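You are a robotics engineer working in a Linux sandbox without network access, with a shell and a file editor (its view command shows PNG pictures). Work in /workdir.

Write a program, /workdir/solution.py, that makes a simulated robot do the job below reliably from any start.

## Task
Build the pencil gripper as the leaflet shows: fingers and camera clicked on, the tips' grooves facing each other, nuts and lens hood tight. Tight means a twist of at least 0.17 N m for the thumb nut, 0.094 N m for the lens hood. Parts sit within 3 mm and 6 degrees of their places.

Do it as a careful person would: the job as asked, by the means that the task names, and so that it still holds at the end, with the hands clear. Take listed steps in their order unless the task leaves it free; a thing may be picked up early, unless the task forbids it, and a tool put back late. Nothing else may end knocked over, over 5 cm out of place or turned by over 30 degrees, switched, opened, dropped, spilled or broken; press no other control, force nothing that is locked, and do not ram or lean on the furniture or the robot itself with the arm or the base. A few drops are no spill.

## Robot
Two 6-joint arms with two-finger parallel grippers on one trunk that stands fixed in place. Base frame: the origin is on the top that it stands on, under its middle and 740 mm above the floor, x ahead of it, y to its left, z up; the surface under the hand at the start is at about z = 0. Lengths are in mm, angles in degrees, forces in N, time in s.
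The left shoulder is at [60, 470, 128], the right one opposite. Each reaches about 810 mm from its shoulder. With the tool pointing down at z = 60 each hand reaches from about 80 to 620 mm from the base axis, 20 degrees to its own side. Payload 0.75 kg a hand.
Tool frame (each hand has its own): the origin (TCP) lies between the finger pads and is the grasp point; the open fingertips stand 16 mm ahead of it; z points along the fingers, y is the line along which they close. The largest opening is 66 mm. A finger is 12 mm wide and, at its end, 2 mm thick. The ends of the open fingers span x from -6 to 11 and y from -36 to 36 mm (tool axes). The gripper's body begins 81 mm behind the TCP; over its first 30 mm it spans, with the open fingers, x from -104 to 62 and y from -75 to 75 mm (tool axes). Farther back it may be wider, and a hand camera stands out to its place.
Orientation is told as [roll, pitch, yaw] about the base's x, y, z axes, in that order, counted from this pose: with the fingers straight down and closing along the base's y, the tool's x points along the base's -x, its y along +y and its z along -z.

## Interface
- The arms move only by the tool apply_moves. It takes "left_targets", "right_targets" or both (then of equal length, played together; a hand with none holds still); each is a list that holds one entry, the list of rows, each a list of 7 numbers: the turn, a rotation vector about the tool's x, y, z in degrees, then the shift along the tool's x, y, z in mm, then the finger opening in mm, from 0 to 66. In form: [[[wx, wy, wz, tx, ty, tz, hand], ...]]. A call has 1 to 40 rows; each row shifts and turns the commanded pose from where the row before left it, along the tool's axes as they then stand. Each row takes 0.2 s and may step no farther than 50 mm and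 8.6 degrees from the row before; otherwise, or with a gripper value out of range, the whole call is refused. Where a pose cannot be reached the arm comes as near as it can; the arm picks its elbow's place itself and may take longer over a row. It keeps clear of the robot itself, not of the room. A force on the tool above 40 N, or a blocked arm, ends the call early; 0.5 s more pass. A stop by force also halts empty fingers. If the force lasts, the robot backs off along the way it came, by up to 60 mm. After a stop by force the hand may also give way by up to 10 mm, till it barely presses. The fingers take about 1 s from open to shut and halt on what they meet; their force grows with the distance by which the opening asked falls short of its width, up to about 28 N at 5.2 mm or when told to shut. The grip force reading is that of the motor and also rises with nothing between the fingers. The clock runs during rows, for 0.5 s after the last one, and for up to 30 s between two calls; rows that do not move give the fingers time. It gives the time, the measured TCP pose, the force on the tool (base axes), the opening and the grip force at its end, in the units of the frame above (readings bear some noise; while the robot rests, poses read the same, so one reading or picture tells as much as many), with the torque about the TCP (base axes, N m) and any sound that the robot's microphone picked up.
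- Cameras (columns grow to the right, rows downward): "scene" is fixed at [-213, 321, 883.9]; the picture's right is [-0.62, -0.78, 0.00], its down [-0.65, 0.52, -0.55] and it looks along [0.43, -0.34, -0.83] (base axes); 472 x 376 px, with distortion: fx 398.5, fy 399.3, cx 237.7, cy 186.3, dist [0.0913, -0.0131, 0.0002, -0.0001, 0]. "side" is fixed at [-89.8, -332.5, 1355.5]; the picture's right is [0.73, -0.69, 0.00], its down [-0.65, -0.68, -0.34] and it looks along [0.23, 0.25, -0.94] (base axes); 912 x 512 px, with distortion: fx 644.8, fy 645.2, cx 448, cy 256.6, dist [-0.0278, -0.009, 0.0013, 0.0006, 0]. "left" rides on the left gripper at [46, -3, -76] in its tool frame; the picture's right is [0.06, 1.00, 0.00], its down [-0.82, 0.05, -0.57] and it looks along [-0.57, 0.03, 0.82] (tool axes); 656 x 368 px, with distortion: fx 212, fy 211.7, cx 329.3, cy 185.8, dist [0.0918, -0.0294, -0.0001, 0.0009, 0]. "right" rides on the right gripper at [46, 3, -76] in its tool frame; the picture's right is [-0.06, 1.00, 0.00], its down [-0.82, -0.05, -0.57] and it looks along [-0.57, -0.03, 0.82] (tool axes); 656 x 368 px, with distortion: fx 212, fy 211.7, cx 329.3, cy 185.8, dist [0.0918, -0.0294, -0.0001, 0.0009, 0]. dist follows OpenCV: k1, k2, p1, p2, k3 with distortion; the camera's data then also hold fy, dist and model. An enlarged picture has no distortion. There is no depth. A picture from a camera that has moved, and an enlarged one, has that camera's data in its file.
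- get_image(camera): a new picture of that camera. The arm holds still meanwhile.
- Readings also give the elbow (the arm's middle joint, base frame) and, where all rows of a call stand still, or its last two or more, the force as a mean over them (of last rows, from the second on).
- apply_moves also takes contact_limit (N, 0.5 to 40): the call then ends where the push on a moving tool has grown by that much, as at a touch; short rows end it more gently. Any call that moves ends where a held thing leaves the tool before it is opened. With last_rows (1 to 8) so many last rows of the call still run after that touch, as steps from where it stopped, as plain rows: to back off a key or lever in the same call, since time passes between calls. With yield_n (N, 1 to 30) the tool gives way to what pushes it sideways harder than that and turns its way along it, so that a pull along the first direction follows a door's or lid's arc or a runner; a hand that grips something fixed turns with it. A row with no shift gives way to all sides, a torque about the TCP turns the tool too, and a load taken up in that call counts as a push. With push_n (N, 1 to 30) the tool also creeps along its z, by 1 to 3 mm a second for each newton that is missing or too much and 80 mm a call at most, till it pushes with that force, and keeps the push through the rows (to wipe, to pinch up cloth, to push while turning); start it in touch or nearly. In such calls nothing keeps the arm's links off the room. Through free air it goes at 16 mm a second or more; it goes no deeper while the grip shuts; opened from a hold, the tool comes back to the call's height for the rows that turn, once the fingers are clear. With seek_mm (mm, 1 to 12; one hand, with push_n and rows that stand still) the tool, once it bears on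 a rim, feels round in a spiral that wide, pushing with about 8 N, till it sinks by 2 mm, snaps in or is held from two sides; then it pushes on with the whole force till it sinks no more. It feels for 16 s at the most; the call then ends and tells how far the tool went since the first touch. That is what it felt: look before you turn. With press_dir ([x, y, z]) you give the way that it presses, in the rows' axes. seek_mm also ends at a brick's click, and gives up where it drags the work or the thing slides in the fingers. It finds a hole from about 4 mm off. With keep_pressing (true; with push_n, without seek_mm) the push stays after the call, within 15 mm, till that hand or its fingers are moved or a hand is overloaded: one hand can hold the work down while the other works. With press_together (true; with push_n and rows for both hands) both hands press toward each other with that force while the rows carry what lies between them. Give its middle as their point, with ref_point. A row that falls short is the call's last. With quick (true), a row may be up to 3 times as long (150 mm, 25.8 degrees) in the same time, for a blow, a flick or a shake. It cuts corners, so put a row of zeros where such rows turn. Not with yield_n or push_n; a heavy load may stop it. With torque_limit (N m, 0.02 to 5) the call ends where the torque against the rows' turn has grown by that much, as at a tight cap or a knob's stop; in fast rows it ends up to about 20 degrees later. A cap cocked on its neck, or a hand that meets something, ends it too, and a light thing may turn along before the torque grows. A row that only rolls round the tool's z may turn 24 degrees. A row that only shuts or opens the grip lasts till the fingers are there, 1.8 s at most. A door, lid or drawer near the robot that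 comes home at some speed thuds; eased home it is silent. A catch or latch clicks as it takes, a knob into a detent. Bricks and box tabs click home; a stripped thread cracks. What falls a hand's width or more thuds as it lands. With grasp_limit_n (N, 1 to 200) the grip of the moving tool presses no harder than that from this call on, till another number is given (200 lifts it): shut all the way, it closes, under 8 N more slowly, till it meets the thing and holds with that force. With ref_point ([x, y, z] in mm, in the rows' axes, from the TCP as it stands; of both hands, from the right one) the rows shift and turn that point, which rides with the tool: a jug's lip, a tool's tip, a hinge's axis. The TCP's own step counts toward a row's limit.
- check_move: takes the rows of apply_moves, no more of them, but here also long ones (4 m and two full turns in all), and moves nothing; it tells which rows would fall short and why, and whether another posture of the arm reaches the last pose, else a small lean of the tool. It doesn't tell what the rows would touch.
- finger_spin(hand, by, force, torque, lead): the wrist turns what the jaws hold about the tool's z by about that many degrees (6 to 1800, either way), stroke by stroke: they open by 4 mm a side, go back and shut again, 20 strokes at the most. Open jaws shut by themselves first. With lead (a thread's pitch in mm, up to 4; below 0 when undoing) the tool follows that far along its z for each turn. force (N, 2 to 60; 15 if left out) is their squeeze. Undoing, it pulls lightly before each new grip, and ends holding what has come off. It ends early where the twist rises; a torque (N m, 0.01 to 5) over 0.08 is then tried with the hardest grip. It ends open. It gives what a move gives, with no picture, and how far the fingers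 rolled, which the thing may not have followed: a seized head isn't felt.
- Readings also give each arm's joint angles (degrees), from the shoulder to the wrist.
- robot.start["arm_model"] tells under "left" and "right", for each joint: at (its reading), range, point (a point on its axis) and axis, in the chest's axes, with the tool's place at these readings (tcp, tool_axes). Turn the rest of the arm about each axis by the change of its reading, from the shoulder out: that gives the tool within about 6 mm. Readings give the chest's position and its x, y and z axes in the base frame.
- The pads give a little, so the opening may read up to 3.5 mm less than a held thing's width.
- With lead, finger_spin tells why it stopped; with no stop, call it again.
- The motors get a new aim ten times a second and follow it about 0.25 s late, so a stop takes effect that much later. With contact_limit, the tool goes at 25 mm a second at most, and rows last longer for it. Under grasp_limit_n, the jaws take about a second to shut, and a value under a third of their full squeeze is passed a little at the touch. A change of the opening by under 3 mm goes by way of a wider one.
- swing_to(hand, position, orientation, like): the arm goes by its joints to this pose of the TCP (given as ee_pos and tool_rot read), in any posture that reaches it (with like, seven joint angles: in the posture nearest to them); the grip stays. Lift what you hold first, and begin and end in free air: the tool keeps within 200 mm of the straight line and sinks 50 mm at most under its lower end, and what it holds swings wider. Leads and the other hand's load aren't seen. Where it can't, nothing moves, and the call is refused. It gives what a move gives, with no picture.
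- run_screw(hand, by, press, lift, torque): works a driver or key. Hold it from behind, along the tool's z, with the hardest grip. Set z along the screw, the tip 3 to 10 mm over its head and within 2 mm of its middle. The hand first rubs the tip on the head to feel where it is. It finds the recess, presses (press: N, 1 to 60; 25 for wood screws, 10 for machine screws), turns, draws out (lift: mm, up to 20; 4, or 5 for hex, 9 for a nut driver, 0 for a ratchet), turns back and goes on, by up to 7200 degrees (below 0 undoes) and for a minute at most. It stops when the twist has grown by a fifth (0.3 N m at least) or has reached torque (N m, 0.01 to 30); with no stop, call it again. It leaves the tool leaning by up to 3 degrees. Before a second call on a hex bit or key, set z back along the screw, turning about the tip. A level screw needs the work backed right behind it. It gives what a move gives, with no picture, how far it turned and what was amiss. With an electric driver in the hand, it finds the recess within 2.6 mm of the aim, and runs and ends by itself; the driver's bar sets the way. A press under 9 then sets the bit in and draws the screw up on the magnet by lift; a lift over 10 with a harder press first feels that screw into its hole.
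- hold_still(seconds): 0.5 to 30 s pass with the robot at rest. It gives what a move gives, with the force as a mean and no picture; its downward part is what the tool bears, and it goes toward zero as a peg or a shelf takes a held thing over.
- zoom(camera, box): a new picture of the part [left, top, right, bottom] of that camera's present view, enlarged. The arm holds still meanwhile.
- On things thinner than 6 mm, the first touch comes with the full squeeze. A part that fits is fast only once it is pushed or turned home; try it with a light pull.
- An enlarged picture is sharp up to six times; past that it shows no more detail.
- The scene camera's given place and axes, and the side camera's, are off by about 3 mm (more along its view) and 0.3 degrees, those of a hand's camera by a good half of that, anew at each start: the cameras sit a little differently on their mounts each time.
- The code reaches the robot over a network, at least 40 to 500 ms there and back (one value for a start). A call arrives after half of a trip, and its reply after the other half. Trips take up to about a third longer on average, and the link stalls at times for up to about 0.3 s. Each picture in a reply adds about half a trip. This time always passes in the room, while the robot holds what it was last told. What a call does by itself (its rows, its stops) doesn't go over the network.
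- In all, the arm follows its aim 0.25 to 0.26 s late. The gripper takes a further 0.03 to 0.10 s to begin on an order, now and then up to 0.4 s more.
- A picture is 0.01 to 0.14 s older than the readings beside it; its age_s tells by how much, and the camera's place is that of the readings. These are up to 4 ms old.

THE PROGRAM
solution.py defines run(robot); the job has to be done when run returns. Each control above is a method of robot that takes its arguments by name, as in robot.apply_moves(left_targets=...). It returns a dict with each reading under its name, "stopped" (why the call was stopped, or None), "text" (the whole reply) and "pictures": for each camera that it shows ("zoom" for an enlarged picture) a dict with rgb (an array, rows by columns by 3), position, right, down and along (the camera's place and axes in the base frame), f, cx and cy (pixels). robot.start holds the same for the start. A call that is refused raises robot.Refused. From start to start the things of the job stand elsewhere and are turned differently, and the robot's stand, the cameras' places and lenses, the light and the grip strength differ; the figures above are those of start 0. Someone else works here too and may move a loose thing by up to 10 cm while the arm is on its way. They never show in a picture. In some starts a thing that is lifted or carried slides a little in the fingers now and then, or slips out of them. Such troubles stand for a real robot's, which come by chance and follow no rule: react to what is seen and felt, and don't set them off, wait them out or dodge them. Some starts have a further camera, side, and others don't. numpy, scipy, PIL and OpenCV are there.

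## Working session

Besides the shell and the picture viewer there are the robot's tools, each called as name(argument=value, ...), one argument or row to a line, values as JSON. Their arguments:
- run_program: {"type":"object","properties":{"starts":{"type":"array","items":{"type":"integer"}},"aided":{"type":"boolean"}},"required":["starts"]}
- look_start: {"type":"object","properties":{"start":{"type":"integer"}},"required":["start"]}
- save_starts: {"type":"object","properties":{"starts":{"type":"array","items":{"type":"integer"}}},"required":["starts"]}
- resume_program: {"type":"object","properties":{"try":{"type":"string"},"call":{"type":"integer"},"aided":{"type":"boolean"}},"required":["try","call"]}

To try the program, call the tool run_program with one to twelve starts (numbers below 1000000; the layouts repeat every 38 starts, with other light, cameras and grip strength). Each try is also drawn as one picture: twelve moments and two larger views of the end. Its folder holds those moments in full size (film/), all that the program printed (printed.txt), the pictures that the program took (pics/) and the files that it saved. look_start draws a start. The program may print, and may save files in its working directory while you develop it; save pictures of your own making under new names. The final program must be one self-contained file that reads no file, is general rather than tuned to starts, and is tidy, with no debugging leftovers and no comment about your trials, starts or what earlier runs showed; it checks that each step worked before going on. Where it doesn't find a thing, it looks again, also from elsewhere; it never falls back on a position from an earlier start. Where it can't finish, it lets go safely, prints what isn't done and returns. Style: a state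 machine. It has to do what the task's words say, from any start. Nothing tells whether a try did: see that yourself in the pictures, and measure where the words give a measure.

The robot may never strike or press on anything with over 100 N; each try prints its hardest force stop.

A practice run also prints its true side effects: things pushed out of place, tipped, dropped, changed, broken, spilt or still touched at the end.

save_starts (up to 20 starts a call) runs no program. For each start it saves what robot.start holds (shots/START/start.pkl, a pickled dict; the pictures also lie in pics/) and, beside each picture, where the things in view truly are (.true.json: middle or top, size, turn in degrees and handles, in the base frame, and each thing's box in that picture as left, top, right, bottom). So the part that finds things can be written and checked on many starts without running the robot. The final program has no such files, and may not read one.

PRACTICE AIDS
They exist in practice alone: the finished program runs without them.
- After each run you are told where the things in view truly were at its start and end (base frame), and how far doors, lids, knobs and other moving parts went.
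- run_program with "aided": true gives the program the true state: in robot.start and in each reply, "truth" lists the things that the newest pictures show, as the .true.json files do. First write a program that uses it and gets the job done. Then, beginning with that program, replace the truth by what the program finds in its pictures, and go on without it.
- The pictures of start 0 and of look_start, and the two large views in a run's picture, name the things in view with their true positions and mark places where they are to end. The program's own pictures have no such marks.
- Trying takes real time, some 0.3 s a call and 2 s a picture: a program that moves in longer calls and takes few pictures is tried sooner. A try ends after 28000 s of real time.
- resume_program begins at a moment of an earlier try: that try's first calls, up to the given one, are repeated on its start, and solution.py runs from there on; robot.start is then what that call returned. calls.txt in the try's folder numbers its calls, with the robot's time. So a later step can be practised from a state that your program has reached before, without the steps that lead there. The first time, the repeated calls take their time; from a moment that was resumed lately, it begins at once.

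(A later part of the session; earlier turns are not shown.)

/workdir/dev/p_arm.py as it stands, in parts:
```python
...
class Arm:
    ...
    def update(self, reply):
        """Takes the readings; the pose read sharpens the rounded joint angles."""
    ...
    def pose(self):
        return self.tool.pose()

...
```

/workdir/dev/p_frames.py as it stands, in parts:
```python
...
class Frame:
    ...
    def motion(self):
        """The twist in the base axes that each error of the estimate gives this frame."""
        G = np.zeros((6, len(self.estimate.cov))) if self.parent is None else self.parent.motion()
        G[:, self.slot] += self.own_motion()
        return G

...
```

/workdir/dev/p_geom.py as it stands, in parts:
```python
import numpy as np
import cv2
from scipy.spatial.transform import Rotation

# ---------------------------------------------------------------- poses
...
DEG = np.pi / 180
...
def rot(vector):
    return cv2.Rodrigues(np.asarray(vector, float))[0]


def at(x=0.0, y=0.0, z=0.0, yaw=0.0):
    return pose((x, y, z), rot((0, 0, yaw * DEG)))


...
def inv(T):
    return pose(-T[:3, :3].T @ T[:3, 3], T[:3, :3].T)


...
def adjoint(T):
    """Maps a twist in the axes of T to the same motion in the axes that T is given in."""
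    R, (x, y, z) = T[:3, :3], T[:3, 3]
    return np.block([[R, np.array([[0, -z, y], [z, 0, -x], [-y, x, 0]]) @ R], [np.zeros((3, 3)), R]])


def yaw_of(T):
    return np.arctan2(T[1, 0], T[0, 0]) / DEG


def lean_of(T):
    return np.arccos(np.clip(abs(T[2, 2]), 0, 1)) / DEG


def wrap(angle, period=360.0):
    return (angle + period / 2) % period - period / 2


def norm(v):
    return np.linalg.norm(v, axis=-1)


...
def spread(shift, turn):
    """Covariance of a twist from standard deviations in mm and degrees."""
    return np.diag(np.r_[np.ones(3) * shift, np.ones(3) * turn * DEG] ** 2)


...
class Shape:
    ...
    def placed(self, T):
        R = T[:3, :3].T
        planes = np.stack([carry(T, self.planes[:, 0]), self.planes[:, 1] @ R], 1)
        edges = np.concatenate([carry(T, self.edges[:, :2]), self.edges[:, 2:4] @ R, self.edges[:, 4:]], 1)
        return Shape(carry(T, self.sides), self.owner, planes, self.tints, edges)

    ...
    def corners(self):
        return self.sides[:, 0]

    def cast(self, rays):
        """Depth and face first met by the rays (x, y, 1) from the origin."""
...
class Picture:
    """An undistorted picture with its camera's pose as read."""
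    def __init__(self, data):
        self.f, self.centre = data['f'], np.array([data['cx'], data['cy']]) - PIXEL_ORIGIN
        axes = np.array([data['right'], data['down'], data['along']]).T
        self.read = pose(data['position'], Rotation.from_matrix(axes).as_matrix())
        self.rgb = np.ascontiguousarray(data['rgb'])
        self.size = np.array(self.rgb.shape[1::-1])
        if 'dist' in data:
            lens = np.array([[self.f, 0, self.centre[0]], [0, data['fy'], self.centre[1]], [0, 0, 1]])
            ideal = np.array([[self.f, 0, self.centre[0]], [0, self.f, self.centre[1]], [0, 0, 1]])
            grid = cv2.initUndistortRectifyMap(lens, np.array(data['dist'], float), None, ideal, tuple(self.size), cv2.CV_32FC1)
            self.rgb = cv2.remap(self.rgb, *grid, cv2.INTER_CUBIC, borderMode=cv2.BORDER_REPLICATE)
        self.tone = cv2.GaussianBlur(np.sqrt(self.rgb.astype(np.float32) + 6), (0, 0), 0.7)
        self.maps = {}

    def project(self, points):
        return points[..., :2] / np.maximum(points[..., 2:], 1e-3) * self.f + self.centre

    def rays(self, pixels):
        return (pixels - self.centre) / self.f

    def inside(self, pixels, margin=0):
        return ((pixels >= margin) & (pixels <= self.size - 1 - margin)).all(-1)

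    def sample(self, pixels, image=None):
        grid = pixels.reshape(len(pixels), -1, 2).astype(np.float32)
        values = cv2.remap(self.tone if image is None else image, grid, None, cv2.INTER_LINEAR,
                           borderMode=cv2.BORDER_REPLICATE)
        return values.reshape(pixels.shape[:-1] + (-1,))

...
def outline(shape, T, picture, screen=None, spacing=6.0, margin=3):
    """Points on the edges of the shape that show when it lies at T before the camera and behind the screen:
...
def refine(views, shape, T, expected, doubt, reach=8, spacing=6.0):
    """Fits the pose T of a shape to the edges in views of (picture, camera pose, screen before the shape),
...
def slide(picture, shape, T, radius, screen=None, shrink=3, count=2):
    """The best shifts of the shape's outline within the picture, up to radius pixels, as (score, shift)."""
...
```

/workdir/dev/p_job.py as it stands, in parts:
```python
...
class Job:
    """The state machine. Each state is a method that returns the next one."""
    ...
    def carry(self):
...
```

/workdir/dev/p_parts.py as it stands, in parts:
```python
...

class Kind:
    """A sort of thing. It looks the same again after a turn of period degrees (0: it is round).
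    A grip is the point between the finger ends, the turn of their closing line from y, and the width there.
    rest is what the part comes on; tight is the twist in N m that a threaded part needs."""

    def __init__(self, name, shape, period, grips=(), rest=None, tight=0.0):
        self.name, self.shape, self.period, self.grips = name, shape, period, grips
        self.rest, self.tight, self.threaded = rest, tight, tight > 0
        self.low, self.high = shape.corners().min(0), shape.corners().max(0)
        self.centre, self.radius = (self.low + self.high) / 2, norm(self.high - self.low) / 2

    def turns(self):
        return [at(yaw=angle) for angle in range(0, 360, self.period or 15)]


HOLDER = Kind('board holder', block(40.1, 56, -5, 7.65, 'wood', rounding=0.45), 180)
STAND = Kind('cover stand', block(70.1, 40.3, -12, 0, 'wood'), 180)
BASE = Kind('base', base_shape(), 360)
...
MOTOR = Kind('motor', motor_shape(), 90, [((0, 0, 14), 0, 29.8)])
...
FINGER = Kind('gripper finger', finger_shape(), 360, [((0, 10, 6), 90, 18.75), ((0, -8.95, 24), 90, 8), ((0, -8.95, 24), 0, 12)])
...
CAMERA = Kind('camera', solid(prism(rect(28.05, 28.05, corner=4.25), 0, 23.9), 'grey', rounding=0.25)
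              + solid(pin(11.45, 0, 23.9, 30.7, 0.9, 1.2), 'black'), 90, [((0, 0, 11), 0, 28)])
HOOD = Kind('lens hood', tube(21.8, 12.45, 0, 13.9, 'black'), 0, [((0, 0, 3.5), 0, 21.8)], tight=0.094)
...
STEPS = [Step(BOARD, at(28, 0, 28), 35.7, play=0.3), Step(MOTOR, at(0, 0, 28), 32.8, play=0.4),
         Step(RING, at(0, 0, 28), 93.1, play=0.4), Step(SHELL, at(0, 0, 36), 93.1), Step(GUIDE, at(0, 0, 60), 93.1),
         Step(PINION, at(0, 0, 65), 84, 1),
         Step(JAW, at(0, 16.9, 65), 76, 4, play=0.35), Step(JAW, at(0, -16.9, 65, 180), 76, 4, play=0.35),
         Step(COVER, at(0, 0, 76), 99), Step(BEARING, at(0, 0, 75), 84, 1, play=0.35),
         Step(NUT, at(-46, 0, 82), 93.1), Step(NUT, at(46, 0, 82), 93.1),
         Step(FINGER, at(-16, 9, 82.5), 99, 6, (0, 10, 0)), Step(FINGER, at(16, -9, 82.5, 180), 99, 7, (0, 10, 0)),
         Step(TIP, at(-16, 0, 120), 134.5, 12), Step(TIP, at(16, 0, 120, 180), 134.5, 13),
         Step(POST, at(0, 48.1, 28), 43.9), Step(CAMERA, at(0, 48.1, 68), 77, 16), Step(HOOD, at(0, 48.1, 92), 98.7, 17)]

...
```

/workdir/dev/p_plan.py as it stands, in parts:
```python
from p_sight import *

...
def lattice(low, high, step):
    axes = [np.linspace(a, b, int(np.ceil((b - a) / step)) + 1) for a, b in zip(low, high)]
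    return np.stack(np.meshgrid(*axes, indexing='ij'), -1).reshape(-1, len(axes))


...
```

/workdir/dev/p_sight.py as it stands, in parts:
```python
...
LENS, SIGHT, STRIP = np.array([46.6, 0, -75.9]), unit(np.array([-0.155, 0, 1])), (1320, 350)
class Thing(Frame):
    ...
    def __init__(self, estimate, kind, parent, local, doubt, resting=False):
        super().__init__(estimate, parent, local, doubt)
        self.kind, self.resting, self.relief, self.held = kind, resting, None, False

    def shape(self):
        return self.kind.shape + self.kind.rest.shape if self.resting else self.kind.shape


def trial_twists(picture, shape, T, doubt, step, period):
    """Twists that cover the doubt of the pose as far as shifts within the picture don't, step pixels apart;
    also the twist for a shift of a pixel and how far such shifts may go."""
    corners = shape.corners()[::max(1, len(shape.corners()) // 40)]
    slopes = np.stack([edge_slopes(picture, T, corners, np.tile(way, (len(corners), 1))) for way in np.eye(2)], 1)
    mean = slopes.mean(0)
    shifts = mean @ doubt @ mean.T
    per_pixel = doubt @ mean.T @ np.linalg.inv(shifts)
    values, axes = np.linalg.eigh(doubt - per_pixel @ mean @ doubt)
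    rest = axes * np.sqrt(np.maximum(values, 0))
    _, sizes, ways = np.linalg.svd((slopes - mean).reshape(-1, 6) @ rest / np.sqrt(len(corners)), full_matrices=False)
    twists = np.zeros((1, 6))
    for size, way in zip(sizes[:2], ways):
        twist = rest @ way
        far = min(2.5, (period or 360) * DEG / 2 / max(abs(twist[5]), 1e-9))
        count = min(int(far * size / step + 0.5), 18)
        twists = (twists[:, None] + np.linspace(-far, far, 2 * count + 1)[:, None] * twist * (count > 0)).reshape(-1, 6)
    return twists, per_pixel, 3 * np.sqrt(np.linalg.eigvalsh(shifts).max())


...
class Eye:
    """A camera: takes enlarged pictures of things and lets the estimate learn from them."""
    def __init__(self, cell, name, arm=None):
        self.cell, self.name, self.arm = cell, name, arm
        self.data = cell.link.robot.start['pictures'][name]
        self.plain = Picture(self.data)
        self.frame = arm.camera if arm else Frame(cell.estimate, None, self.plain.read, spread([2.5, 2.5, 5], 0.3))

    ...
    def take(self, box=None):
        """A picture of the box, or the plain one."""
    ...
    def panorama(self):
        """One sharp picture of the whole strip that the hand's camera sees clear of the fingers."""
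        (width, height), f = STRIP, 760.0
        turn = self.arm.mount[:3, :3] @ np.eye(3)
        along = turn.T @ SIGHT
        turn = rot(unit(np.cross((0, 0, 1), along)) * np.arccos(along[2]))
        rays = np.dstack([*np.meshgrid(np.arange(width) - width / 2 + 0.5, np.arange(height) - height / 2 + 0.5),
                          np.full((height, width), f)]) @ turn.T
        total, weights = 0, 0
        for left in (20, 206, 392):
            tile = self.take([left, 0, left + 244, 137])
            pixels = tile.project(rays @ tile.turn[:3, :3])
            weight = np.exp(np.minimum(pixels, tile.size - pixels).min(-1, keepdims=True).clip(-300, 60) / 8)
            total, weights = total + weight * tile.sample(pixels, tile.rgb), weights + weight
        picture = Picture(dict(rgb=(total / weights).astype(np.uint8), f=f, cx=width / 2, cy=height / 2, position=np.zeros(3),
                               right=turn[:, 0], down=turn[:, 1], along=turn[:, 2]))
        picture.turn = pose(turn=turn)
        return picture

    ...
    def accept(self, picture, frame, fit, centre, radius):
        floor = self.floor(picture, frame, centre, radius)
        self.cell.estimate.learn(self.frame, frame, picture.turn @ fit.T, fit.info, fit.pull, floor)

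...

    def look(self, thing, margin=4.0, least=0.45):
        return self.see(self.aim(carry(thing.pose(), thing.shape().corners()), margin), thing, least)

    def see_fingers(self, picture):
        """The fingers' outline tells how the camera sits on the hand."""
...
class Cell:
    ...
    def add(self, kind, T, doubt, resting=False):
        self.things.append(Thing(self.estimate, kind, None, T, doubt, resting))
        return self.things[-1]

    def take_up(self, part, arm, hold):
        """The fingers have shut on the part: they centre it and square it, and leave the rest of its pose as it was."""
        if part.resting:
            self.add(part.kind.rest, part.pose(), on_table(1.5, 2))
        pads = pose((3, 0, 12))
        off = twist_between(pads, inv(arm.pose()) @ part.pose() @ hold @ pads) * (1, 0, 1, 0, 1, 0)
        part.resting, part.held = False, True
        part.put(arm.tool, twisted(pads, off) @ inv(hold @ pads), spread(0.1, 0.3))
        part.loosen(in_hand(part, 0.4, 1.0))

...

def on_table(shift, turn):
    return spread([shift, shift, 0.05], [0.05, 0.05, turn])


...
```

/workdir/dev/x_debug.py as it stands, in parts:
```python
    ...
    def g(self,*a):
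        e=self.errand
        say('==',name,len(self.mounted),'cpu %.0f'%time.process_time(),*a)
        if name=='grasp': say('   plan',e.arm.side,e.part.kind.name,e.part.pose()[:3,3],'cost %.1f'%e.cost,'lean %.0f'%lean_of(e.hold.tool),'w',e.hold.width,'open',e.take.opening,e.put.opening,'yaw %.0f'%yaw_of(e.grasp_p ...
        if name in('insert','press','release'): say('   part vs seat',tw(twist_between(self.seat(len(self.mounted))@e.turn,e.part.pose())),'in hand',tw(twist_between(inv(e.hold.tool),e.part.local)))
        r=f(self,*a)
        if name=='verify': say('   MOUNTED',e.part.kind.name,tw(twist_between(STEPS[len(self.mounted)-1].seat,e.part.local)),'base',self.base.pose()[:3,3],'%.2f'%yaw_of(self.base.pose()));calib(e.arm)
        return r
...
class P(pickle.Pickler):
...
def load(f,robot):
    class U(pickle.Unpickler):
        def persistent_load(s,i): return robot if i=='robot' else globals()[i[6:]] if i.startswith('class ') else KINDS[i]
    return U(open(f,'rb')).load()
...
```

View /tmp/v.png

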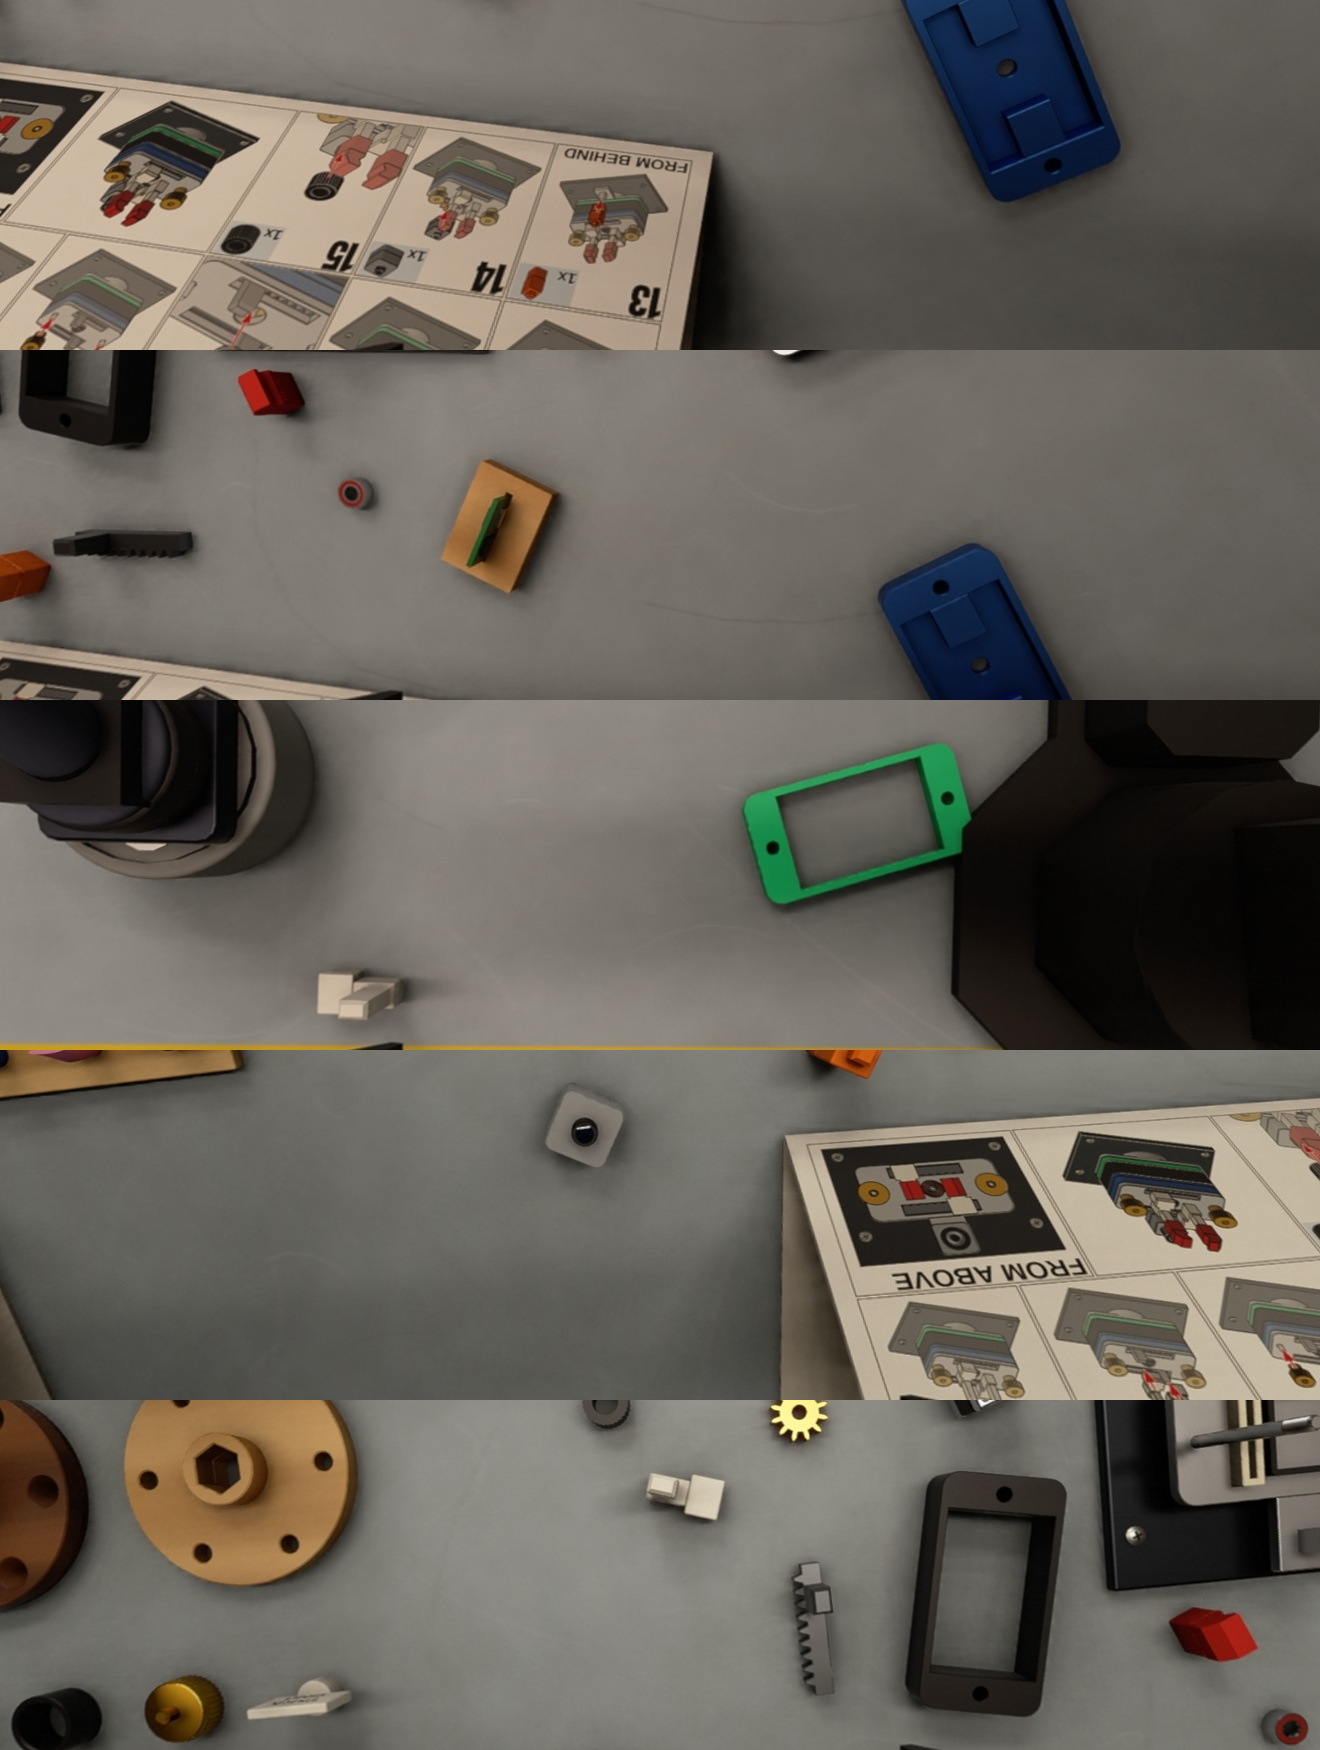

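```bash
cd /workdir/dev
cat > replay.py <<'E'
# offline replay of recorded surveys
import pickle,glob,sys,time
from p_job import *
np.set_printoptions(precision=2,suppress=True,linewidth=200)
KINDS={k.name:k for k in list(globals().values()) if isinstance(k,Kind)}
KINDS.update({'gripper motor':MOTOR,'wrist camera':CAMERA})
class Robot:
    class Refused(Exception): pass
    def __init__(s,start): s.start=start
    def zoom(s,**k): return s.queue.pop(0)
def recs(): return sorted(glob.glob('/workdir/runs/*/rec.pkl'),key=lambda f:int(f.split('start')[1].split('/')[0]))
def truths(start,REC):
    T={}
    for r in [start]+[x[2] for x in REC]:
        for t in r.get('truth',[]): T[(t['name'],tuple(t['centre']))]=t
    return list(T.values())
def true_pose(t):
    k=KINDS[t['name']];return at(*t['centre'][:2],-k.rest.low[2] if k.rest else 0,t['yaw'])@at(*-k.centre[:2])
def panoramas(f,order=None):
    start,REC=pickle.load(open(f,'rb'));R=Robot(start);job=Job(R);c=job.cell;job.truth=truths(start,REC)
    for a,x in zip(c.arms,REC[:2]): R.queue=[x[2]];a.eye.see_fingers(a.eye.take([0,0,1,1]))
    i=2;L=[]
    while i<len(REC):
        name,k,r=REC[i]
        if name=='zoom': L.append((k['camera'],last,[x[2] for x in REC[i:i+3]]));i+=3
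        else: last=r;i+=1
    for n in order or range(len(L)):
        side,last,q=L[n]
        for a in c.arms: a.update(last)
        R.queue=list(q);a=c.arms[side=='right']
        yield job,n,a,a.eye.panorama()
def overlay(p,eye,things,im=None,col=(0,255,255)):
    im=(255*(p.rgb/255.)**.7).astype(np.uint8) if im is None else im
    for t in things:
        X=inv(eye.frame.pose()@p.turn)@t.pose();pts=outline(t.shape(),X,p,None,2)[0]
        for u,v in p.project(carry(X,pts)).round().astype(int):
            if 0<=v<im.shape[0] and 0<=u<im.shape[1]: im[v,u]=col
    return im
E
cat > cstat.py <<'E'
from replay import *
out=[];Q=[]
for f in recs():
    first=True
    for job,n,a,p in panoramas(f,[2,1,3,0,4,7,6,8,5,9]):
        c=job.cell
        if first:
            for t in job.truth:
                if t['name'] in KINDS: k=KINDS[t['name']];c.add(k,true_pose(t),on_table(.5,1),k.rest is not None)
            first=False;print(f,len(c.things),[t['name'] for t in job.truth if t['name'] not in KINDS])
        table=np.median(p.rgb.reshape(-1,3),0)
        for rep in range(2):
          for t in sorted(c.things,key=lambda t:-t.kind.radius):
            X=inv(a.eye.frame.pose()@p.turn)@t.pose()
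            if not p.inside(p.project(carry(X,t.kind.centre)),25): continue
            fit=a.eye.fit(p,t)
            if fit.quality>.5 and fit.count>20 and not rep: a.eye.accept(p,t,fit,t.kind.centre,t.kind.radius)
            if rep:
                Q.append((t.kind.name,fit.quality,fit.count))
                S=t.shape().placed(fit.T);px=p.project(S.corners());g=lattice(px.min(0),px.max(0),2);g=g[p.inside(g)]
                d,face=S.cast(p.rays(g));g,face=g[face>=0],face[face>=0]
                if fit.quality>.45: out.append((t.kind.name,table,S.tints[face],p.sample(g[:,None],p.rgb)[:,0],(S.planes[face,1]@fit.T[:3,2])))
    print([x.links.offsets for x in c.arms])
pickle.dump((out,Q),open('/tmp/cstat.pkl','wb'))
E
time python cstat.py; python - <<'E'
import pickle,numpy as np
np.set_printoptions(precision=2,suppress=True,linewidth=200)
out,Q=pickle.load(open('/tmp/cstat.pkl','rb'))
for k in sorted({q[0] for q in Q}):
    a=np.array([q[1:] for q in Q if q[0]==k]);print(k.ljust(15),len(a),np.percentile(a[:,0],[0,10,25,50,90]),np.median(a[:,1]))
for k in sorted({o[0] for o in out}):
  for tint in sorted({t for o in out if o[0]==k for t in set(o[2])}):
    F=[]
    for o in out:
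        if o[0]==k:
            r=(o[3][o[2]==tint]+4.)/(o[1]+4.)
            if len(r): m=r.mean(1);F.append(np.c_[np.log(m),(r[:,0]-r[:,1])/m,(r[:,2]-(r[:,0]+r[:,1])/2)/m][np.random.randint(0,len(r),100)])
    F=np.concatenate(F);P=np.percentile(F,[10,50,90],axis=0);print(k.ljust(15),tint.ljust(7),'L',P[:,0],'rg',P[:,1],'by',P[:,2])
E
```

```text
/workdir/runs/022_start1/rec.pkl 16 []
[array([ 1.02,  0.05,  0.21, -2.97, -0.21,  1.04]), array([ 0.62,  0.19, -0.51, -1.62, -1.4 , -1.9 ])]
/workdir/runs/022_start2/rec.pkl 16 []
[array([ 0.55,  0.14, -0.44, -2.92,  0.88, -0.98]), array([ 0.23,  0.16, -0.15, -0.94,  0.82,  2.37])]
/workdir/runs/022_start3/rec.pkl 16 []
[array([ 0.51,  0.49, -0.35, -2.01,  0.93,  2.23]), array([ 0.29, -0.45, -0.  , -0.75, -1.54,  0.64])]
/workdir/runs/022_start4/rec.pkl 16 []
[array([-0.8 ,  0.09, -0.14,  1.94, -0.76, -2.58]), array([ 0.4 ,  0.36,  0.12, -1.67,  0.85,  2.67])]
/workdir/runs/022_start5/rec.pkl 16 []
[array([ 0.5 , -0.21,  0.34, -1.38,  1.36,  2.04]), array([-0.71, -0.28, -0.11,  2.18, -0.62,  0.83])]
/workdir/runs/022_start6/rec.pkl 16 []
[array([ 0.91, -0.19, -0.44, -3.01, -2.39, -1.57]), array([-1.87, -0.22, -0.39,  6.06,  1.11, -2.06])]
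/workdir/runs/022_start7/rec.pkl 16 []
[array([ 0.27,  0.04, -0.16, -1.16,  0.15,  0.24]), array([ 0.36, -0.16, -0.27, -1.26, -0.52, -0.39])]
/workdir/runs/022_start8/rec.pkl 16 []
[array([ 0.14, -0.09, -0.28, -1.81, -0.64, -1.49]), array([ 0.19,  0.26,  0.14,  0.09,  0.85, -2.5 ])]
/workdir/runs/022_start9/rec.pkl 16 []
[array([-1.43, -0.23, -0.38,  4.13, -1.14,  3.25]), array([-0.51, -0.43, -0.3 ,  1.25, -3.05,  0.76])]
/workdir/runs/022_start10/rec.pkl 16 []
[array([ 0.86,  0.13, -0.24, -3.11, -1.02,  1.74]), array([ 0.53,  0.27,  0.11, -1.46,  2.21, -0.18])]
ball bearing    18 [0.62 0.69 0.7  0.73 0.81] 143.5
camera post     15 [0.74 0.75 0.76 0.82 0.87] 206.0
driver board    17 [0.7  0.73 0.78 0.83 0.91] 331.0
gripper finger  13 [0.63 0.66 0.7  0.72 0.78] 233.0
grooved tip     28 [0.66 0.7  0.73 0.77 0.84] 165.5
jaw guide       11 [0.79 0.81 0.83 0.86 0.88] 413.0
light ring      16 [0.79 0.8  0.86 0.88 0.92] 357.5
motor           18 [0.6  0.71 0.74 0.78 0.82] 311.0
motor shell     18 [0.79 0.81 0.89 0.9  0.95] 388.0
pinion          14 [0.73 0.74 0.78 0.79 0.85] 254.5
slotted cover   11 [0.64 0.72 0.76 0.81 0.84] 497.0
thumb nut       29 [0.71 0.78 0.81 0.85 0.9 ] 120.0
toothed jaw     30 [0.73 0.74 0.76 0.8  0.86] 288.5
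ball bearing    metal   L [-1.29 -0.35  0.6 ] rg [-0.02  0.04  0.33] by [-0.27 -0.01  0.06]
ball bearing    red     L [-0.84 -0.4   0.31] rg [0.2  0.74 1.43] by [-0.84 -0.42 -0.06]
camera post     orange  L [-0.98 -0.38 -0.06] rg [0.82 1.07 1.34] by [-1.29 -1.12 -0.85]
driver board    black   L [-2.51 -2.26 -1.51] rg [-0.14  0.28  0.66] by [-0.76 -0.44 -0.23]
driver board    green   L [-2.01 -1.3  -0.47] rg [-1.02 -0.43  0.21] by [-0.84 -0.59 -0.28]
driver board    metal   L [-1.5  -0.84 -0.41] rg [0.05 0.3  0.47] by [-0.71 -0.51 -0.19]
driver board    wood    L [-0.97 -0.09  0.1 ] rg [0.32 0.39 0.54] by [-0.81 -0.61 -0.51]
gripper finger  white   L [-0.26  0.28  0.5 ] rg [0.03 0.05 0.08] by [-0.11 -0.08 -0.05]
grooved tip     red     L [-1.52 -0.65 -0.38] rg [1.39 1.74 2.01] by [-1.1  -0.98 -0.77]
jaw guide       blue    L [-1.33 -0.65 -0.06] rg [-0.51 -0.46 -0.32] by [0.77 1.01 1.35]
light ring      mint    L [-0.72 -0.07  0.28] rg [-1.41 -0.89 -0.47] by [-0.12 -0.06  0.  ]
motor           black   L [-2.16 -1.72 -0.83] rg [-0.02  0.04  0.13] by [-0.18 -0.06  0.01]
motor           metal   L [-0.86 -0.32  0.4 ] rg [-0.01  0.06  0.11] by [-0.15 -0.06  0.02]
motor shell     black   L [-2.51 -1.44 -0.7 ] rg [-0.02  0.1   0.17] by [-0.16 -0.1   0.02]
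pinion          brass   L [-1.43 -0.44  0.23] rg [0.23 0.42 0.62] by [-1.23 -1.04 -0.68]
slotted cover   metal   L [-0.18  0.26  0.69] rg [0.03 0.05 0.07] by [-0.06 -0.03  0.  ]
slotted cover   wood    L [-1.48 -0.82 -0.46] rg [0.21 0.43 0.61] by [-0.78 -0.6  -0.26]
thumb nut       brass   L [-1.14 -0.24  0.38] rg [0.17 0.4  0.61] by [-1.23 -1.02 -0.69]
toothed jaw     grey    L [-1.52 -0.67 -0.01] rg [-0.02  0.03  0.07] by [-0.08 -0.01  0.03]
real	0m38.627s
user	0m52.313s
sys	0m1.694s
```

```bash
cd /workdir/dev; cat > p_find.py <<'E'
from p_sight import *

# ---------------------------------------------------------------- finding things

def likely_places(picture, kind, colours, free, scale):
    """Pixels round which edges of all directions and the kind's tint lie thick; scale is in pixels to the mm."""
    gx, gy = (cv2.Scharr(cv2.resize(picture.tone, colours.shape[1::-1], interpolation=cv2.INTER_AREA), -1, *way) / 32
              for way in ((1, 0), (0, 1)))
    tensor = np.dstack([(gx * gx).sum(2), (gx * gy).sum(2), (gy * gy).sum(2)])
    weight = free * cv2.dilate(likeness(colours, kind.tint), np.ones((3, 3))) / (tensor[..., 0] + tensor[..., 2] + 0.1)
    size = 0.45 * kind.radius * scale / COARSE
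    xx, xy, yy = cv2.GaussianBlur(tensor * weight[..., None], (0, 0), size, borderType=cv2.BORDER_CONSTANT).transpose(2, 0, 1)
    corner = ((xx + yy) / 2 - np.hypot((xx - yy) / 2, xy)) * size
    vs, us = np.nonzero((corner >= cv2.dilate(corner, np.ones((2 * int(size) + 1,) * 2))) & (corner > 0.12))
    return (np.c_[us, vs][np.argsort(-corner[vs, us])[:6]] + 0.5) * COARSE - 0.5


def on_plane(picture, camera, pixel, height):
    ray = camera[:3, :3] @ np.r_[picture.rays(pixel), 1]
    return camera[:3, 3] + ray * (height - camera[2, 3]) / ray[2]


class Sighting:
    """A fit of a kind that lies on the table in one of its ways."""

    def __init__(self, kind, T, fit, score, lying):
        self.kind, self.T, self.fit, self.score, self.lying = kind, T, fit, score, lying


def best_sighting(eye, picture, screen, kind, pixel, lays):
    """Tries the kind near the pixel, lying in each of these ways and turned every way."""
    camera, trials = eye.frame.pose() @ picture.turn, []
    for lay in lays:
        shape, centre = kind.shape_at(lay), carry(lay, kind.centre)
        spot = on_plane(picture, camera, pixel, centre[2])
        size = kind.radius * picture.f / norm(spot - camera[:3, 3])
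        shrink = int(np.clip(size / 22, 2, 5))
        period = 360 if lean_of(lay) > 1 else kind.period
        for yaw in np.linspace(0, period, int(period * DEG * size / (2.6 * shrink)) + 1, endpoint=False):
            T = at(*spot[:2], 0, yaw) @ at(*-centre[:2]) @ lay
            for score, shift in slide(picture, shape, inv(camera) @ T, 0.6 * size + 8, screen, shrink, 1):
                trials.append((score, pose(on_plane(picture, camera, pixel + shift, centre[2]) - spot) @ T, lay, shape, shrink))
    best = None
    for rank, (score, T, lay, shape, shrink) in enumerate(sorted(trials, key=lambda trial: -trial[0])[:5]):
        if score < 0.33:
            break
        H = adjoint(inv(T)) @ eye.frame.motion()
        doubt = H @ eye.cell.estimate.cov @ H.T + on_table(T, 6, 8)
        fit = refine([(picture, np.eye(4), screen)], shape, inv(camera) @ T, inv(camera) @ T, doubt, 3 + 2 * shrink, 4)
        score = eye.rate(picture, shape, fit, screen)
        if best is None or score > best.score:
            best = Sighting(kind, T, fit, score, lay)
    return best


def scan(eye, picture, wanted, tipped=False):
    """Sees again the known things in the picture, forgets those that are gone, and adds things of the wanted kinds."""
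    cell = eye.cell
    for thing in sorted(cell.things, key=lambda thing: -thing.kind.radius):
        if thing.parent is None and eye.in_view(picture, thing) > 0.6:
            thing.score = max(thing.score, eye.recognise(picture, thing))
            if thing.missed and thing.kind is not BASE and eye.in_view(picture, thing) > 0.95:
                cell.things.remove(thing)
    colours = eye.colours(picture, cv2.resize(picture.rgb, tuple(picture.size // COARSE), interpolation=cv2.INTER_AREA))
    scale = picture.f / (eye.frame.pose()[2, 3])
    for kinds in ([kind for kind in wanted if kind.radius > 50], [kind for kind in wanted if kind.radius <= 50]):
        screen = eye.screen(picture)
        free = 1 - cv2.dilate(covered(picture, screen), np.ones((3, 3)))
        sightings = [best_sighting(eye, picture, screen, kind, pixel, kind.lays if tipped else kind.lays[:1])
                     for kind in kinds for pixel in likely_places(picture, kind, colours, free, scale)]
        sightings = [each for each in sightings if each is not None and each.score > FOUND]
        for each in sorted(sightings, key=lambda each: (FOUND - each.score) * np.sqrt(each.fit.count)):
            T = eye.frame.pose() @ picture.turn @ each.fit.T
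            centre = carry(T, each.kind.centre)
            if not any(thing.holds(centre, 4) for thing in cell.things) and cell.ground_at(centre) == 0:
                thing = cell.add(each.kind, each.T, on_table(each.T, 50, 30), each.lying is each.kind.lays[0])
                thing.score = each.score
                eye.accept(picture, thing, each.fit, each.kind.centre, each.kind.radius)


def covered(picture, shape):
    """The coarse pixels that the shape, given in the camera's axes, covers."""
    width, height = picture.size // COARSE
    pixels = (np.dstack(np.meshgrid(np.arange(width), np.arange(height))).reshape(-1, 2) + 0.5) * COARSE - 0.5
    return (shape.cast(picture.rays(pixels))[1] >= 0).reshape(height, width).astype(np.float32)


COARSE, FOUND = 3, 0.45
E
python - <<'E'
s=open('p_parts.py').read()
s=s.replace('''        self.centre, self.radius = (self.low + self.high) / 2, norm(self.high - self.low) / 2
''','''        self.centre, self.radius = (self.low + self.high) / 2, norm(self.high - self.low) / 2
        self.tint = (rest if name == 'driver board' else self).shape.tints[0]
        self.lays = [at(z=-rest.low[2] if rest else 0)] + (resting_poses(shape, period) if grips else [])

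    def shape_at(self, lay):
        return self.shape + self.rest.shape if self.rest and lay is self.lays[0] else self.shape
''')
s=s.replace('''class Kind:''','''def resting_poses(shape, period):
    """The poses in which the shape can lie on the table, but for turns about the vertical and for its symmetry."""
    corners, (a, b) = shape.corners(), shape.sides.transpose(1, 0, 2)
    fan = shape.planes[shape.owner, 0]
    areas = norm(np.cross(a - fan, b - fan))
    middle = areas @ (a + b + fan) / (3 * areas.sum())
    poses, known = [], []
    for down in ConvexHull(corners).equations[:, :3]:
        T = pose(turn=Rotation.align_vectors([(0, 0, -1)], [down])[0].as_matrix())
        T[2, 3] = -carry(T, corners)[:, 2].min()
        feet = carry(T, corners)
        feet = cv2.convexHull(feet[feet[:, 2] < 0.2, :2].astype(np.float32))
        if cv2.pointPolygonTest(feet, tuple(carry(T, middle)[:2]), True) > -1 and all(down @ other < 0.97 for other in known):
            known += [rot((0, 0, angle * DEG)) @ down for angle in range(0, 360, period or 5)]
            poses.append(T)
    return poses


class Kind:''')
s=s.replace("at(-16, 9, 82.5)","at(-16, 9, 87)").replace("at(16, -9, 82.5, 180)","at(16, -9, 87, 180)").replace("at(-16, 0, 120), 134.5","at(-16, 0, 123), 139").replace("at(16, 0, 120, 180), 134.5","at(16, 0, 123, 180), 139").replace("at(0, 48.1, 68), 77","at(0, 48.1, 68.6), 77").replace("at(0, 48.1, 92), 98.7","at(0, 48.1, 92.5), 99.3")
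open('p_parts.py','w').write(s)
s=open('p_geom.py').read()
s=s.replace("import cv2\n","import cv2\nfrom scipy.spatial import ConvexHull\n")
open('p_geom.py','w').write(s)
s=open('p_sight.py').read()
s=s.replace('''        self.kind, self.resting, self.relief, self.held = kind, resting, None, False
''','''        self.kind, self.resting, self.relief, self.held = kind, resting and kind.rest is not None, None, False
        self.score, self.missed = 0.0, False
''')
s=s.replace('''

def trial_twists(''','''
    def holds(self, point, margin):
        """Whether the point lies over or under the thing, or within the margin of that."""
        corners = carry(self.pose(), self.shape().corners())[:, :2].astype(np.float32)
        return cv2.pointPolygonTest(cv2.convexHull(corners), tuple(point[:2]), True) > -margin


# Each tint's brightness (as a logarithm), redness and blueness against the table's colour: mean and scatter.
TINTS = {'table': ((-0.2, 0.0, 0.0), (0.45, 0.08, 0.08)), 'white': ((0.25, 0.05, -0.08), (0.3, 0.1, 0.1)),
         'black': ((-1.8, 0.06, -0.08), (0.55, 0.17, 0.17)), 'grey': ((-0.6, 0.03, -0.01), (0.7, 0.1, 0.1)),
         'metal': ((-0.2, 0.04, -0.03), (0.9, 0.1, 0.1)), 'brass': ((-0.3, 0.4, -1.0), (0.8, 0.2, 0.22)),
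         'wood': ((-0.3, 0.4, -0.62), (0.7, 0.17, 0.15)), 'red': ((-0.7, 1.55, -0.85), (0.7, 0.4, 0.25)),
         'orange': ((-0.4, 1.07, -1.1), (0.6, 0.2, 0.2)), 'blue': ((-0.65, -0.45, 1.0), (0.8, 0.15, 0.35)),
         'mint': ((-0.1, -0.9, -0.06), (0.6, 0.35, 0.15)), 'green': ((-1.2, -0.5, -0.55), (0.8, 0.4, 0.25))}


def likeness(colours, tint):
    mean, scatter = TINTS[tint]
    return (1 / (1 + ((((colours - mean) / scatter) ** 2).sum(-1) / 5) ** 3)).astype(np.float32)


def trial_twists(''')
s=s.replace('''    def look(self, thing, margin=4.0, least=0.45):''','''    def colours(self, picture, rgb):
        """Brightness, redness and blueness of colours of the picture, against the table in it."""
        def against(values, table):
            shares = (values + 4.0) / (table + 4.0)
            (r, g, b), mean = np.moveaxis(shares, -1, 0), shares.mean(-1)
            return np.stack([np.log(mean), (r - g) / mean, (b - (r + g) / 2) / mean], -1)

        if picture.table is None:
            some = picture.rgb[::8, ::8].reshape(-1, 3)
            self.table = np.median(some, 0) if self.table is None else self.table
            bare = some[likeness(against(some, self.table), 'table') > 0.3]
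            picture.table = np.median(bare, 0) if len(bare) > 0.1 * len(some) else self.table
        return against(rgb, picture.table)

    def rate(self, picture, shape, fit, screen):
        """How well a fit bears out a thing on the table: by its edges, by its tints, and by bare table round it."""
        seen = shape.placed(fit.T)
        corners = picture.project(seen.corners())
        step = max(2.0, np.ptp(corners, axis=0).max() / 30)
        low, high = corners.min(0) - 3 * step, corners.max(0) + 3 * step
        grid = np.dstack(np.meshgrid(*(np.arange(a, b, step) for a, b in zip(low, high))))
        pixels = grid.reshape(-1, 2)
        depth, face = seen.cast(picture.rays(pixels))
        shown = picture.inside(pixels) & (screen.cast(picture.rays(pixels))[0] >= depth)
        body = (face >= 0).reshape(grid.shape[:2]).astype(np.uint8)
        around = (cv2.dilate(body, np.ones((7, 7))) > cv2.dilate(body, np.ones((3, 3)))).ravel() & shown
        colours = self.colours(picture, picture.sample(grid, picture.rgb).reshape(-1, 3))
        tints = sum(likeness(colours[shown & (face >= 0) & (seen.tints[face] == tint)], tint).sum() for tint in set(seen.tints))
        bare = likeness(colours[around], 'table').sum() / (around.sum() + 1)
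        self.parts = fit.quality, tints / (body.ravel()[shown].sum() + 1), bare, body.ravel()[shown].sum() / body.sum()
        return fit.quality * min(1, 1.3 * self.parts[1]) * min(1, 0.3 + bare) * min(1, 2 * self.parts[3])

    def in_view(self, picture, thing):
        """The share of the thing that lies within the picture and before all else."""
        points = carry(inv(self.frame.pose() @ picture.turn) @ thing.pose(), thing.kind.shape.corners())
        pixels = picture.project(points)
        shown = picture.inside(pixels)
        return (shown & (self.screen(picture, [thing]).cast(picture.rays(pixels))[0] > points[:, 2])).mean() if shown.any() else 0.0

    def recognise(self, picture, thing):
        """Like see, for a thing on the table, with its tints taken into account. Tells its score."""
        fit = self.fit(picture, thing)
        score = self.rate(picture, thing.shape(), fit, self.screen(picture, [thing]))
        thing.missed = score < 0.38
        if not thing.missed:
            self.accept(picture, thing, fit, thing.kind.centre, thing.kind.radius)
        return score

    def look(self, thing, margin=4.0, least=0.45):''')
s=s.replace("        self.plain = Picture(self.data)\n","        self.plain, self.table = Picture(self.data), None\n")
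s=s.replace('''def on_table(shift, turn):
    return spread([shift, shift, 0.05], [0.05, 0.05, turn])''','''def on_table(T, shift, turn):
    """The doubt of a thing on the table; how one that has tipped over rests is less sure."""
    A, tipped = adjoint(pose(turn=T[:3, :3].T)), lean_of(T) > 1
    return A @ spread([shift, shift, 0.05 + tipped], [0.05 + 3 * tipped, 0.05 + 3 * tipped, turn]) @ A.T''')
s=s.replace("self.add(part.kind.rest, part.pose(), on_table(1.5, 2))","self.add(part.kind.rest, part.pose(), on_table(part.pose(), 1.5, 2))")
s=s.replace('''    def take_up(self''','''    def ground_at(self, point):
        return 0

    def take_up(self''')
s=s.replace("""        turn = self.arm.mount[:3, :3] @ np.eye(3)
        along = turn.T @ SIGHT
""","""        along = SIGHT @ self.arm.mount[:3, :3]
""")
open('p_sight.py','w').write(s)
s=open('p_geom.py').read()
s=s.replace("        self.maps = {}\n","        self.maps, self.table = {}, None\n")
open('p_geom.py','w').write(s)
s=open('p_plan.py').read()
s=s.replace("from p_sight import *","from p_find import *")
open('p_plan.py','w').write(s)
E
cat > tfind.py <<'E'
from replay import *
import p_find
ALL=[BASE]+list(dict.fromkeys(s.kind for s in STEPS))
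sel=[int(x) for x in sys.argv[1:] if x.isdigit()]
_r=Eye.rate
def rate(s,p,sh,fit,sc):
    x=_r(s,p,sh,fit,sc);fit.parts=np.array(s.parts);return x
Eye.rate=rate
_a=Eye.accept
def accept(s,p,t,fit,*a):
    if hasattr(fit,'parts'): t.log=getattr(t,'log',[])+[fit.parts]
    _a(s,p,t,fit,*a)
Eye.accept=accept
for f in recs():
    S=int(f.split('start')[1].split('/')[0])
    if sel and S not in sel: continue
    t0=time.process_time();ims=[]
    for job,n,a,p in panoramas(f,[2,1,3,0,4,7,6,8,5,9]):
        c=job.cell;scan(a.eye,p,[k for k in ALL if k is not BASE or not any(t.kind is BASE for t in c.things)]);ims.append((n,overlay(p,a.eye,c.things)))
    cv2.imwrite(f'/tmp/f_{S}.jpg',np.vstack([np.hstack([dict(ims)[i+5],dict(ims)[i]]) for i in range(4,-1,-1)])[...,::-1])
    out=[];left=list(c.things);worst=1;errs=[]
    for t in job.truth:
        k=KINDS[t['name']];T=true_pose(t);m=[x for x in left if x.kind is k and norm(x.pose()[:3,3]-T[:3,3])<25]
        if not m: out.append(f"MISSED {k.name} {t['centre']}");continue
        left.remove(m[0]);worst=min(worst,m[0].score);errs.append(norm(m[0].pose()[:3,3]-T[:3,3]))
        dy=wrap(yaw_of(m[0].pose())-t['yaw'],k.period) if k.period else 0
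        if abs(dy)>6: out.append(f'YAW {k.name} {dy:.0f}')
    for k in (BASE,FINGER,CAMERA,HOOD):
        m=sorted([x for x in left if x.kind is k],key=lambda x:-x.score)
        if not m: out.append('MISSED '+k.name);continue
        left.remove(m[0]);out.append(f'{k.name.split()[-1]} {m[0].score:.2f}'+(f' {m[0].pose()[:2,3].round()} {yaw_of(m[0].pose()):.1f}' if k is BASE else ''))
    out+=[f'EXTRA {x.kind.name} {x.pose()[:2,3].round()} {x.score:.2f} {x.log[0]}' for x in left]
    print(S,'%.0fs worst %.2f err %.1f'%(time.process_time()-t0,worst,max(errs)),'; '.join(out),flush=True)
E
export OMP_NUM_THREADS=1 OPENBLAS_NUM_THREADS=1; python - <<'E'
from replay import *
for k in dict.fromkeys(s.kind for s in STEPS): print(k.name,k.tint,[tuple((-T[2,:3]).round(2).tolist()) for T in k.lays[1:]])
E
(python tfind.py 1 2 3 4 5 > /tmp/a1 2>&1 &  python tfind.py 6 7 8 9 10 >/tmp/a2 2>&1; wait; cat /tmp/a1 /tmp/a2)
```

```text
driver board wood [(-0.0, -1.0, -0.0), (-0.0, -0.0, -1.0), (0.0, -0.0, 1.0), (-1.0, 0.02, 0.0)]
motor metal [(-0.0, -0.0, -1.0), (0.0, 1.0, -0.0), (0.0, -0.0, 1.0)]
light ring mint [(0.0, 1.0, -0.0), (1.0, -0.0, -0.0), (0.89, -0.45, -0.0), (-0.0, -0.0, -1.0), (0.0, -0.0, 1.0)]
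motor shell black [(0.0, 1.0, -0.0), (-1.0, -0.0, -0.0), (-0.0, -0.0, -1.0), (0.89, -0.45, -0.0), (0.0, -0.0, 1.0)]
jaw guide blue [(0.0, 1.0, -0.0), (1.0, -0.0, -0.0), (0.89, -0.45, -0.0), (-0.0, -0.0, -1.0), (0.0, -0.0, 1.0)]
pinion brass [(1.0, -0.0, -0.0), (-0.71, -0.71, -0.0), (-0.0, -0.0, -1.0), (0.0, -0.0, 1.0)]
toothed jaw grey [(-1.0, -0.0, -0.0), (-0.0, -0.0, -1.0), (-0.0, -1.0, -0.0), (-0.91, -0.0, 0.42), (1.0, -0.0, -0.0), (0.49, -0.0, 0.87), (0.0, 1.0, -0.0)]
slotted cover metal [(0.0, 1.0, -0.0), (1.0, -0.0, -0.0), (0.89, 0.45, -0.0), (0.89, -0.45, -0.0), (-0.0, -0.0, -1.0), (0.0, -0.0, 1.0)]
ball bearing metal [(0.99, -0.13, 0.0), (-0.0, -0.0, -1.0), (0.0, -0.0, 1.0)]
thumb nut brass [(0.12, -0.92, -0.38), (-0.0, -0.0, -1.0), (0.99, -0.13, -0.0), (0.0, -0.0, 1.0)]
gripper finger white [(0.98, -0.17, 0.07), (-0.98, -0.17, 0.07), (0.0, 1.0, -0.0), (-0.0, -0.0, -1.0), (0.0, 0.85, 0.53), (-0.0, -1.0, -0.0)]
grooved tip red [(0.0, 1.0, -0.01), (-1.0, -0.0, -0.01), (1.0, -0.0, -0.0), (-0.0, -0.0, -1.0), (-0.0, -1.0, -0.01), (0.0, -0.0, 1.0)]
camera post orange [(-0.0, -0.0, -1.0), (0.0, 1.0, -0.0), (0.0, -0.0, 1.0)]
camera grey [(0.6, -0.0, 0.8), (-0.43, 0.22, 0.88), (0.22, -0.43, 0.88), (-0.0, -1.0, -0.0), (-0.71, 0.71, 0.0), (-0.0, -0.0, -1.0), (0.0, -0.0, 1.0)]
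lens hood black [(-0.61, -0.79, -0.0), (-0.0, -0.0, -1.0), (0.0, -0.0, 1.0)]
1 87s worst 0.56 err 5.2 base 0.80 [323. 103.] -89.8; finger 0.75; camera 0.89; hood 0.95; EXTRA camera [589. 317.] 0.51 [0.53 0.74 0.7  1.  ]; EXTRA gripper finger [654. -34.] 0.47 [0.47 0.79 0.74 1.  ]
2 61s worst 0.66 err 8.0 base 0.86 [315.   3.] -90.0; finger 0.75; camera 0.79; hood 0.92; EXTRA toothed jaw [633.  34.] 0.51 [0.51 0.81 0.72 1.  ]; EXTRA motor [550. 223.] 0.48 [0.48 0.82 0.7  1.  ]; EXTRA toothed jaw [625. -68.] 0.54 [0.54 0.85 0.69 1.  ]; EXTRA ball bearing [ 600. -100.] 0.45 [0.59 0.63 0.63 1.  ]
3 76s worst 0.56 err 13.6 MISSED pinion [383.0, -217.0, 5.0]; YAW gripper finger -179; base 0.83 [321. -53.] -89.9; finger 0.76; camera 0.83; hood 0.89; EXTRA thumb nut [ 381. -222.] 0.60 [0.49 0.79 0.94 0.93]
4 81s worst 0.56 err 7.2 base 0.74 [271.  47.] -90.7; finger 0.81; camera 0.76; hood 0.92; EXTRA motor [552. 210.] 0.52 [0.52 0.81 0.7  1.  ]; EXTRA toothed jaw [614.  31.] 0.52 [0.52 0.8  0.73 1.  ]; EXTRA camera [ 655. -138.] 0.52 [0.52 0.8  0.77 1.  ]; EXTRA gripper finger [660.  10.] 0.48 [0.5  0.75 0.71 0.9 ]
5 65s worst 0.47 err 5.4 MISSED pinion [392.0, -102.0, 5.0]; base 0.76 [317.  99.] -89.6; finger 0.75; camera 0.78; hood 0.88; EXTRA thumb nut [ 388. -109.] 0.46 [0.53 0.67 0.99 0.5 ]; EXTRA toothed jaw [648.  99.] 0.54 [0.56 0.85 0.67 1.  ]; EXTRA ball bearing [648. 143.] 0.55 [0.57 0.76 0.68 1.  ]
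6 78s worst 0.70 err 8.9 base 0.83 [275. -48.] -90.6; finger 0.79; camera 0.92; hood 0.85; EXTRA camera [ 682. -118.] 0.53 [0.62 0.7  0.63 0.88]; EXTRA motor [ 509. -264.] 0.52 [0.6  0.7  0.67 1.  ]
7 69s worst 0.67 err 21.4 MISSED toothed jaw [134.0, -331.0, 17.0]; base 0.85 [315.   9.] -88.8; finger 0.73; camera 0.79; hood 0.93; EXTRA motor [579. 215.] 0.52 [0.53 0.77 0.7  1.  ]; EXTRA toothed jaw [642. -62.] 0.48 [0.59 0.76 0.53 0.97]
8 80s worst 0.58 err 7.5 MISSED toothed jaw [519.0, -355.0, 17.0]; MISSED camera post [392.0, 263.0, 25.0]; base 0.89 [320.   1.] -90.5; finger 0.78; camera 0.83; hood 0.93; EXTRA grooved tip [393. 264.] 0.71 [0.61 0.74 0.94 0.68]; EXTRA toothed jaw [549. 170.] 0.45 [0.45 0.8  0.76 1.  ]; EXTRA thumb nut [ 392. -524.] 0.48 [0.51 0.83 0.64 0.61]; EXTRA toothed jaw [549.  71.] 0.47 [0.47 0.83 0.73 1.  ]
9 77s worst 0.51 err 11.5 YAW motor 6; base 0.81 [326.   3.] -90.4; finger 0.78; camera 0.75; hood 0.90; EXTRA motor [595. 207.] 0.52 [0.52 0.78 0.71 1.  ]; EXTRA driver board [ 479. -481.] 0.48 [0.48 0.81 0.99 0.51]; EXTRA ball bearing [691. -51.] 0.55 [0.55 0.81 0.71 0.66]
10 64s worst 0.69 err 8.1 base 0.88 [316. -51.] -90.7; finger 0.77; camera 0.86; hood 0.95; EXTRA ball bearing [670. -19.] 0.57 [0.58 0.76 0.69 1.  ]; EXTRA ball bearing [ 627. -176.] 0.46 [0.58 0.71 0.56 0.76]
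```

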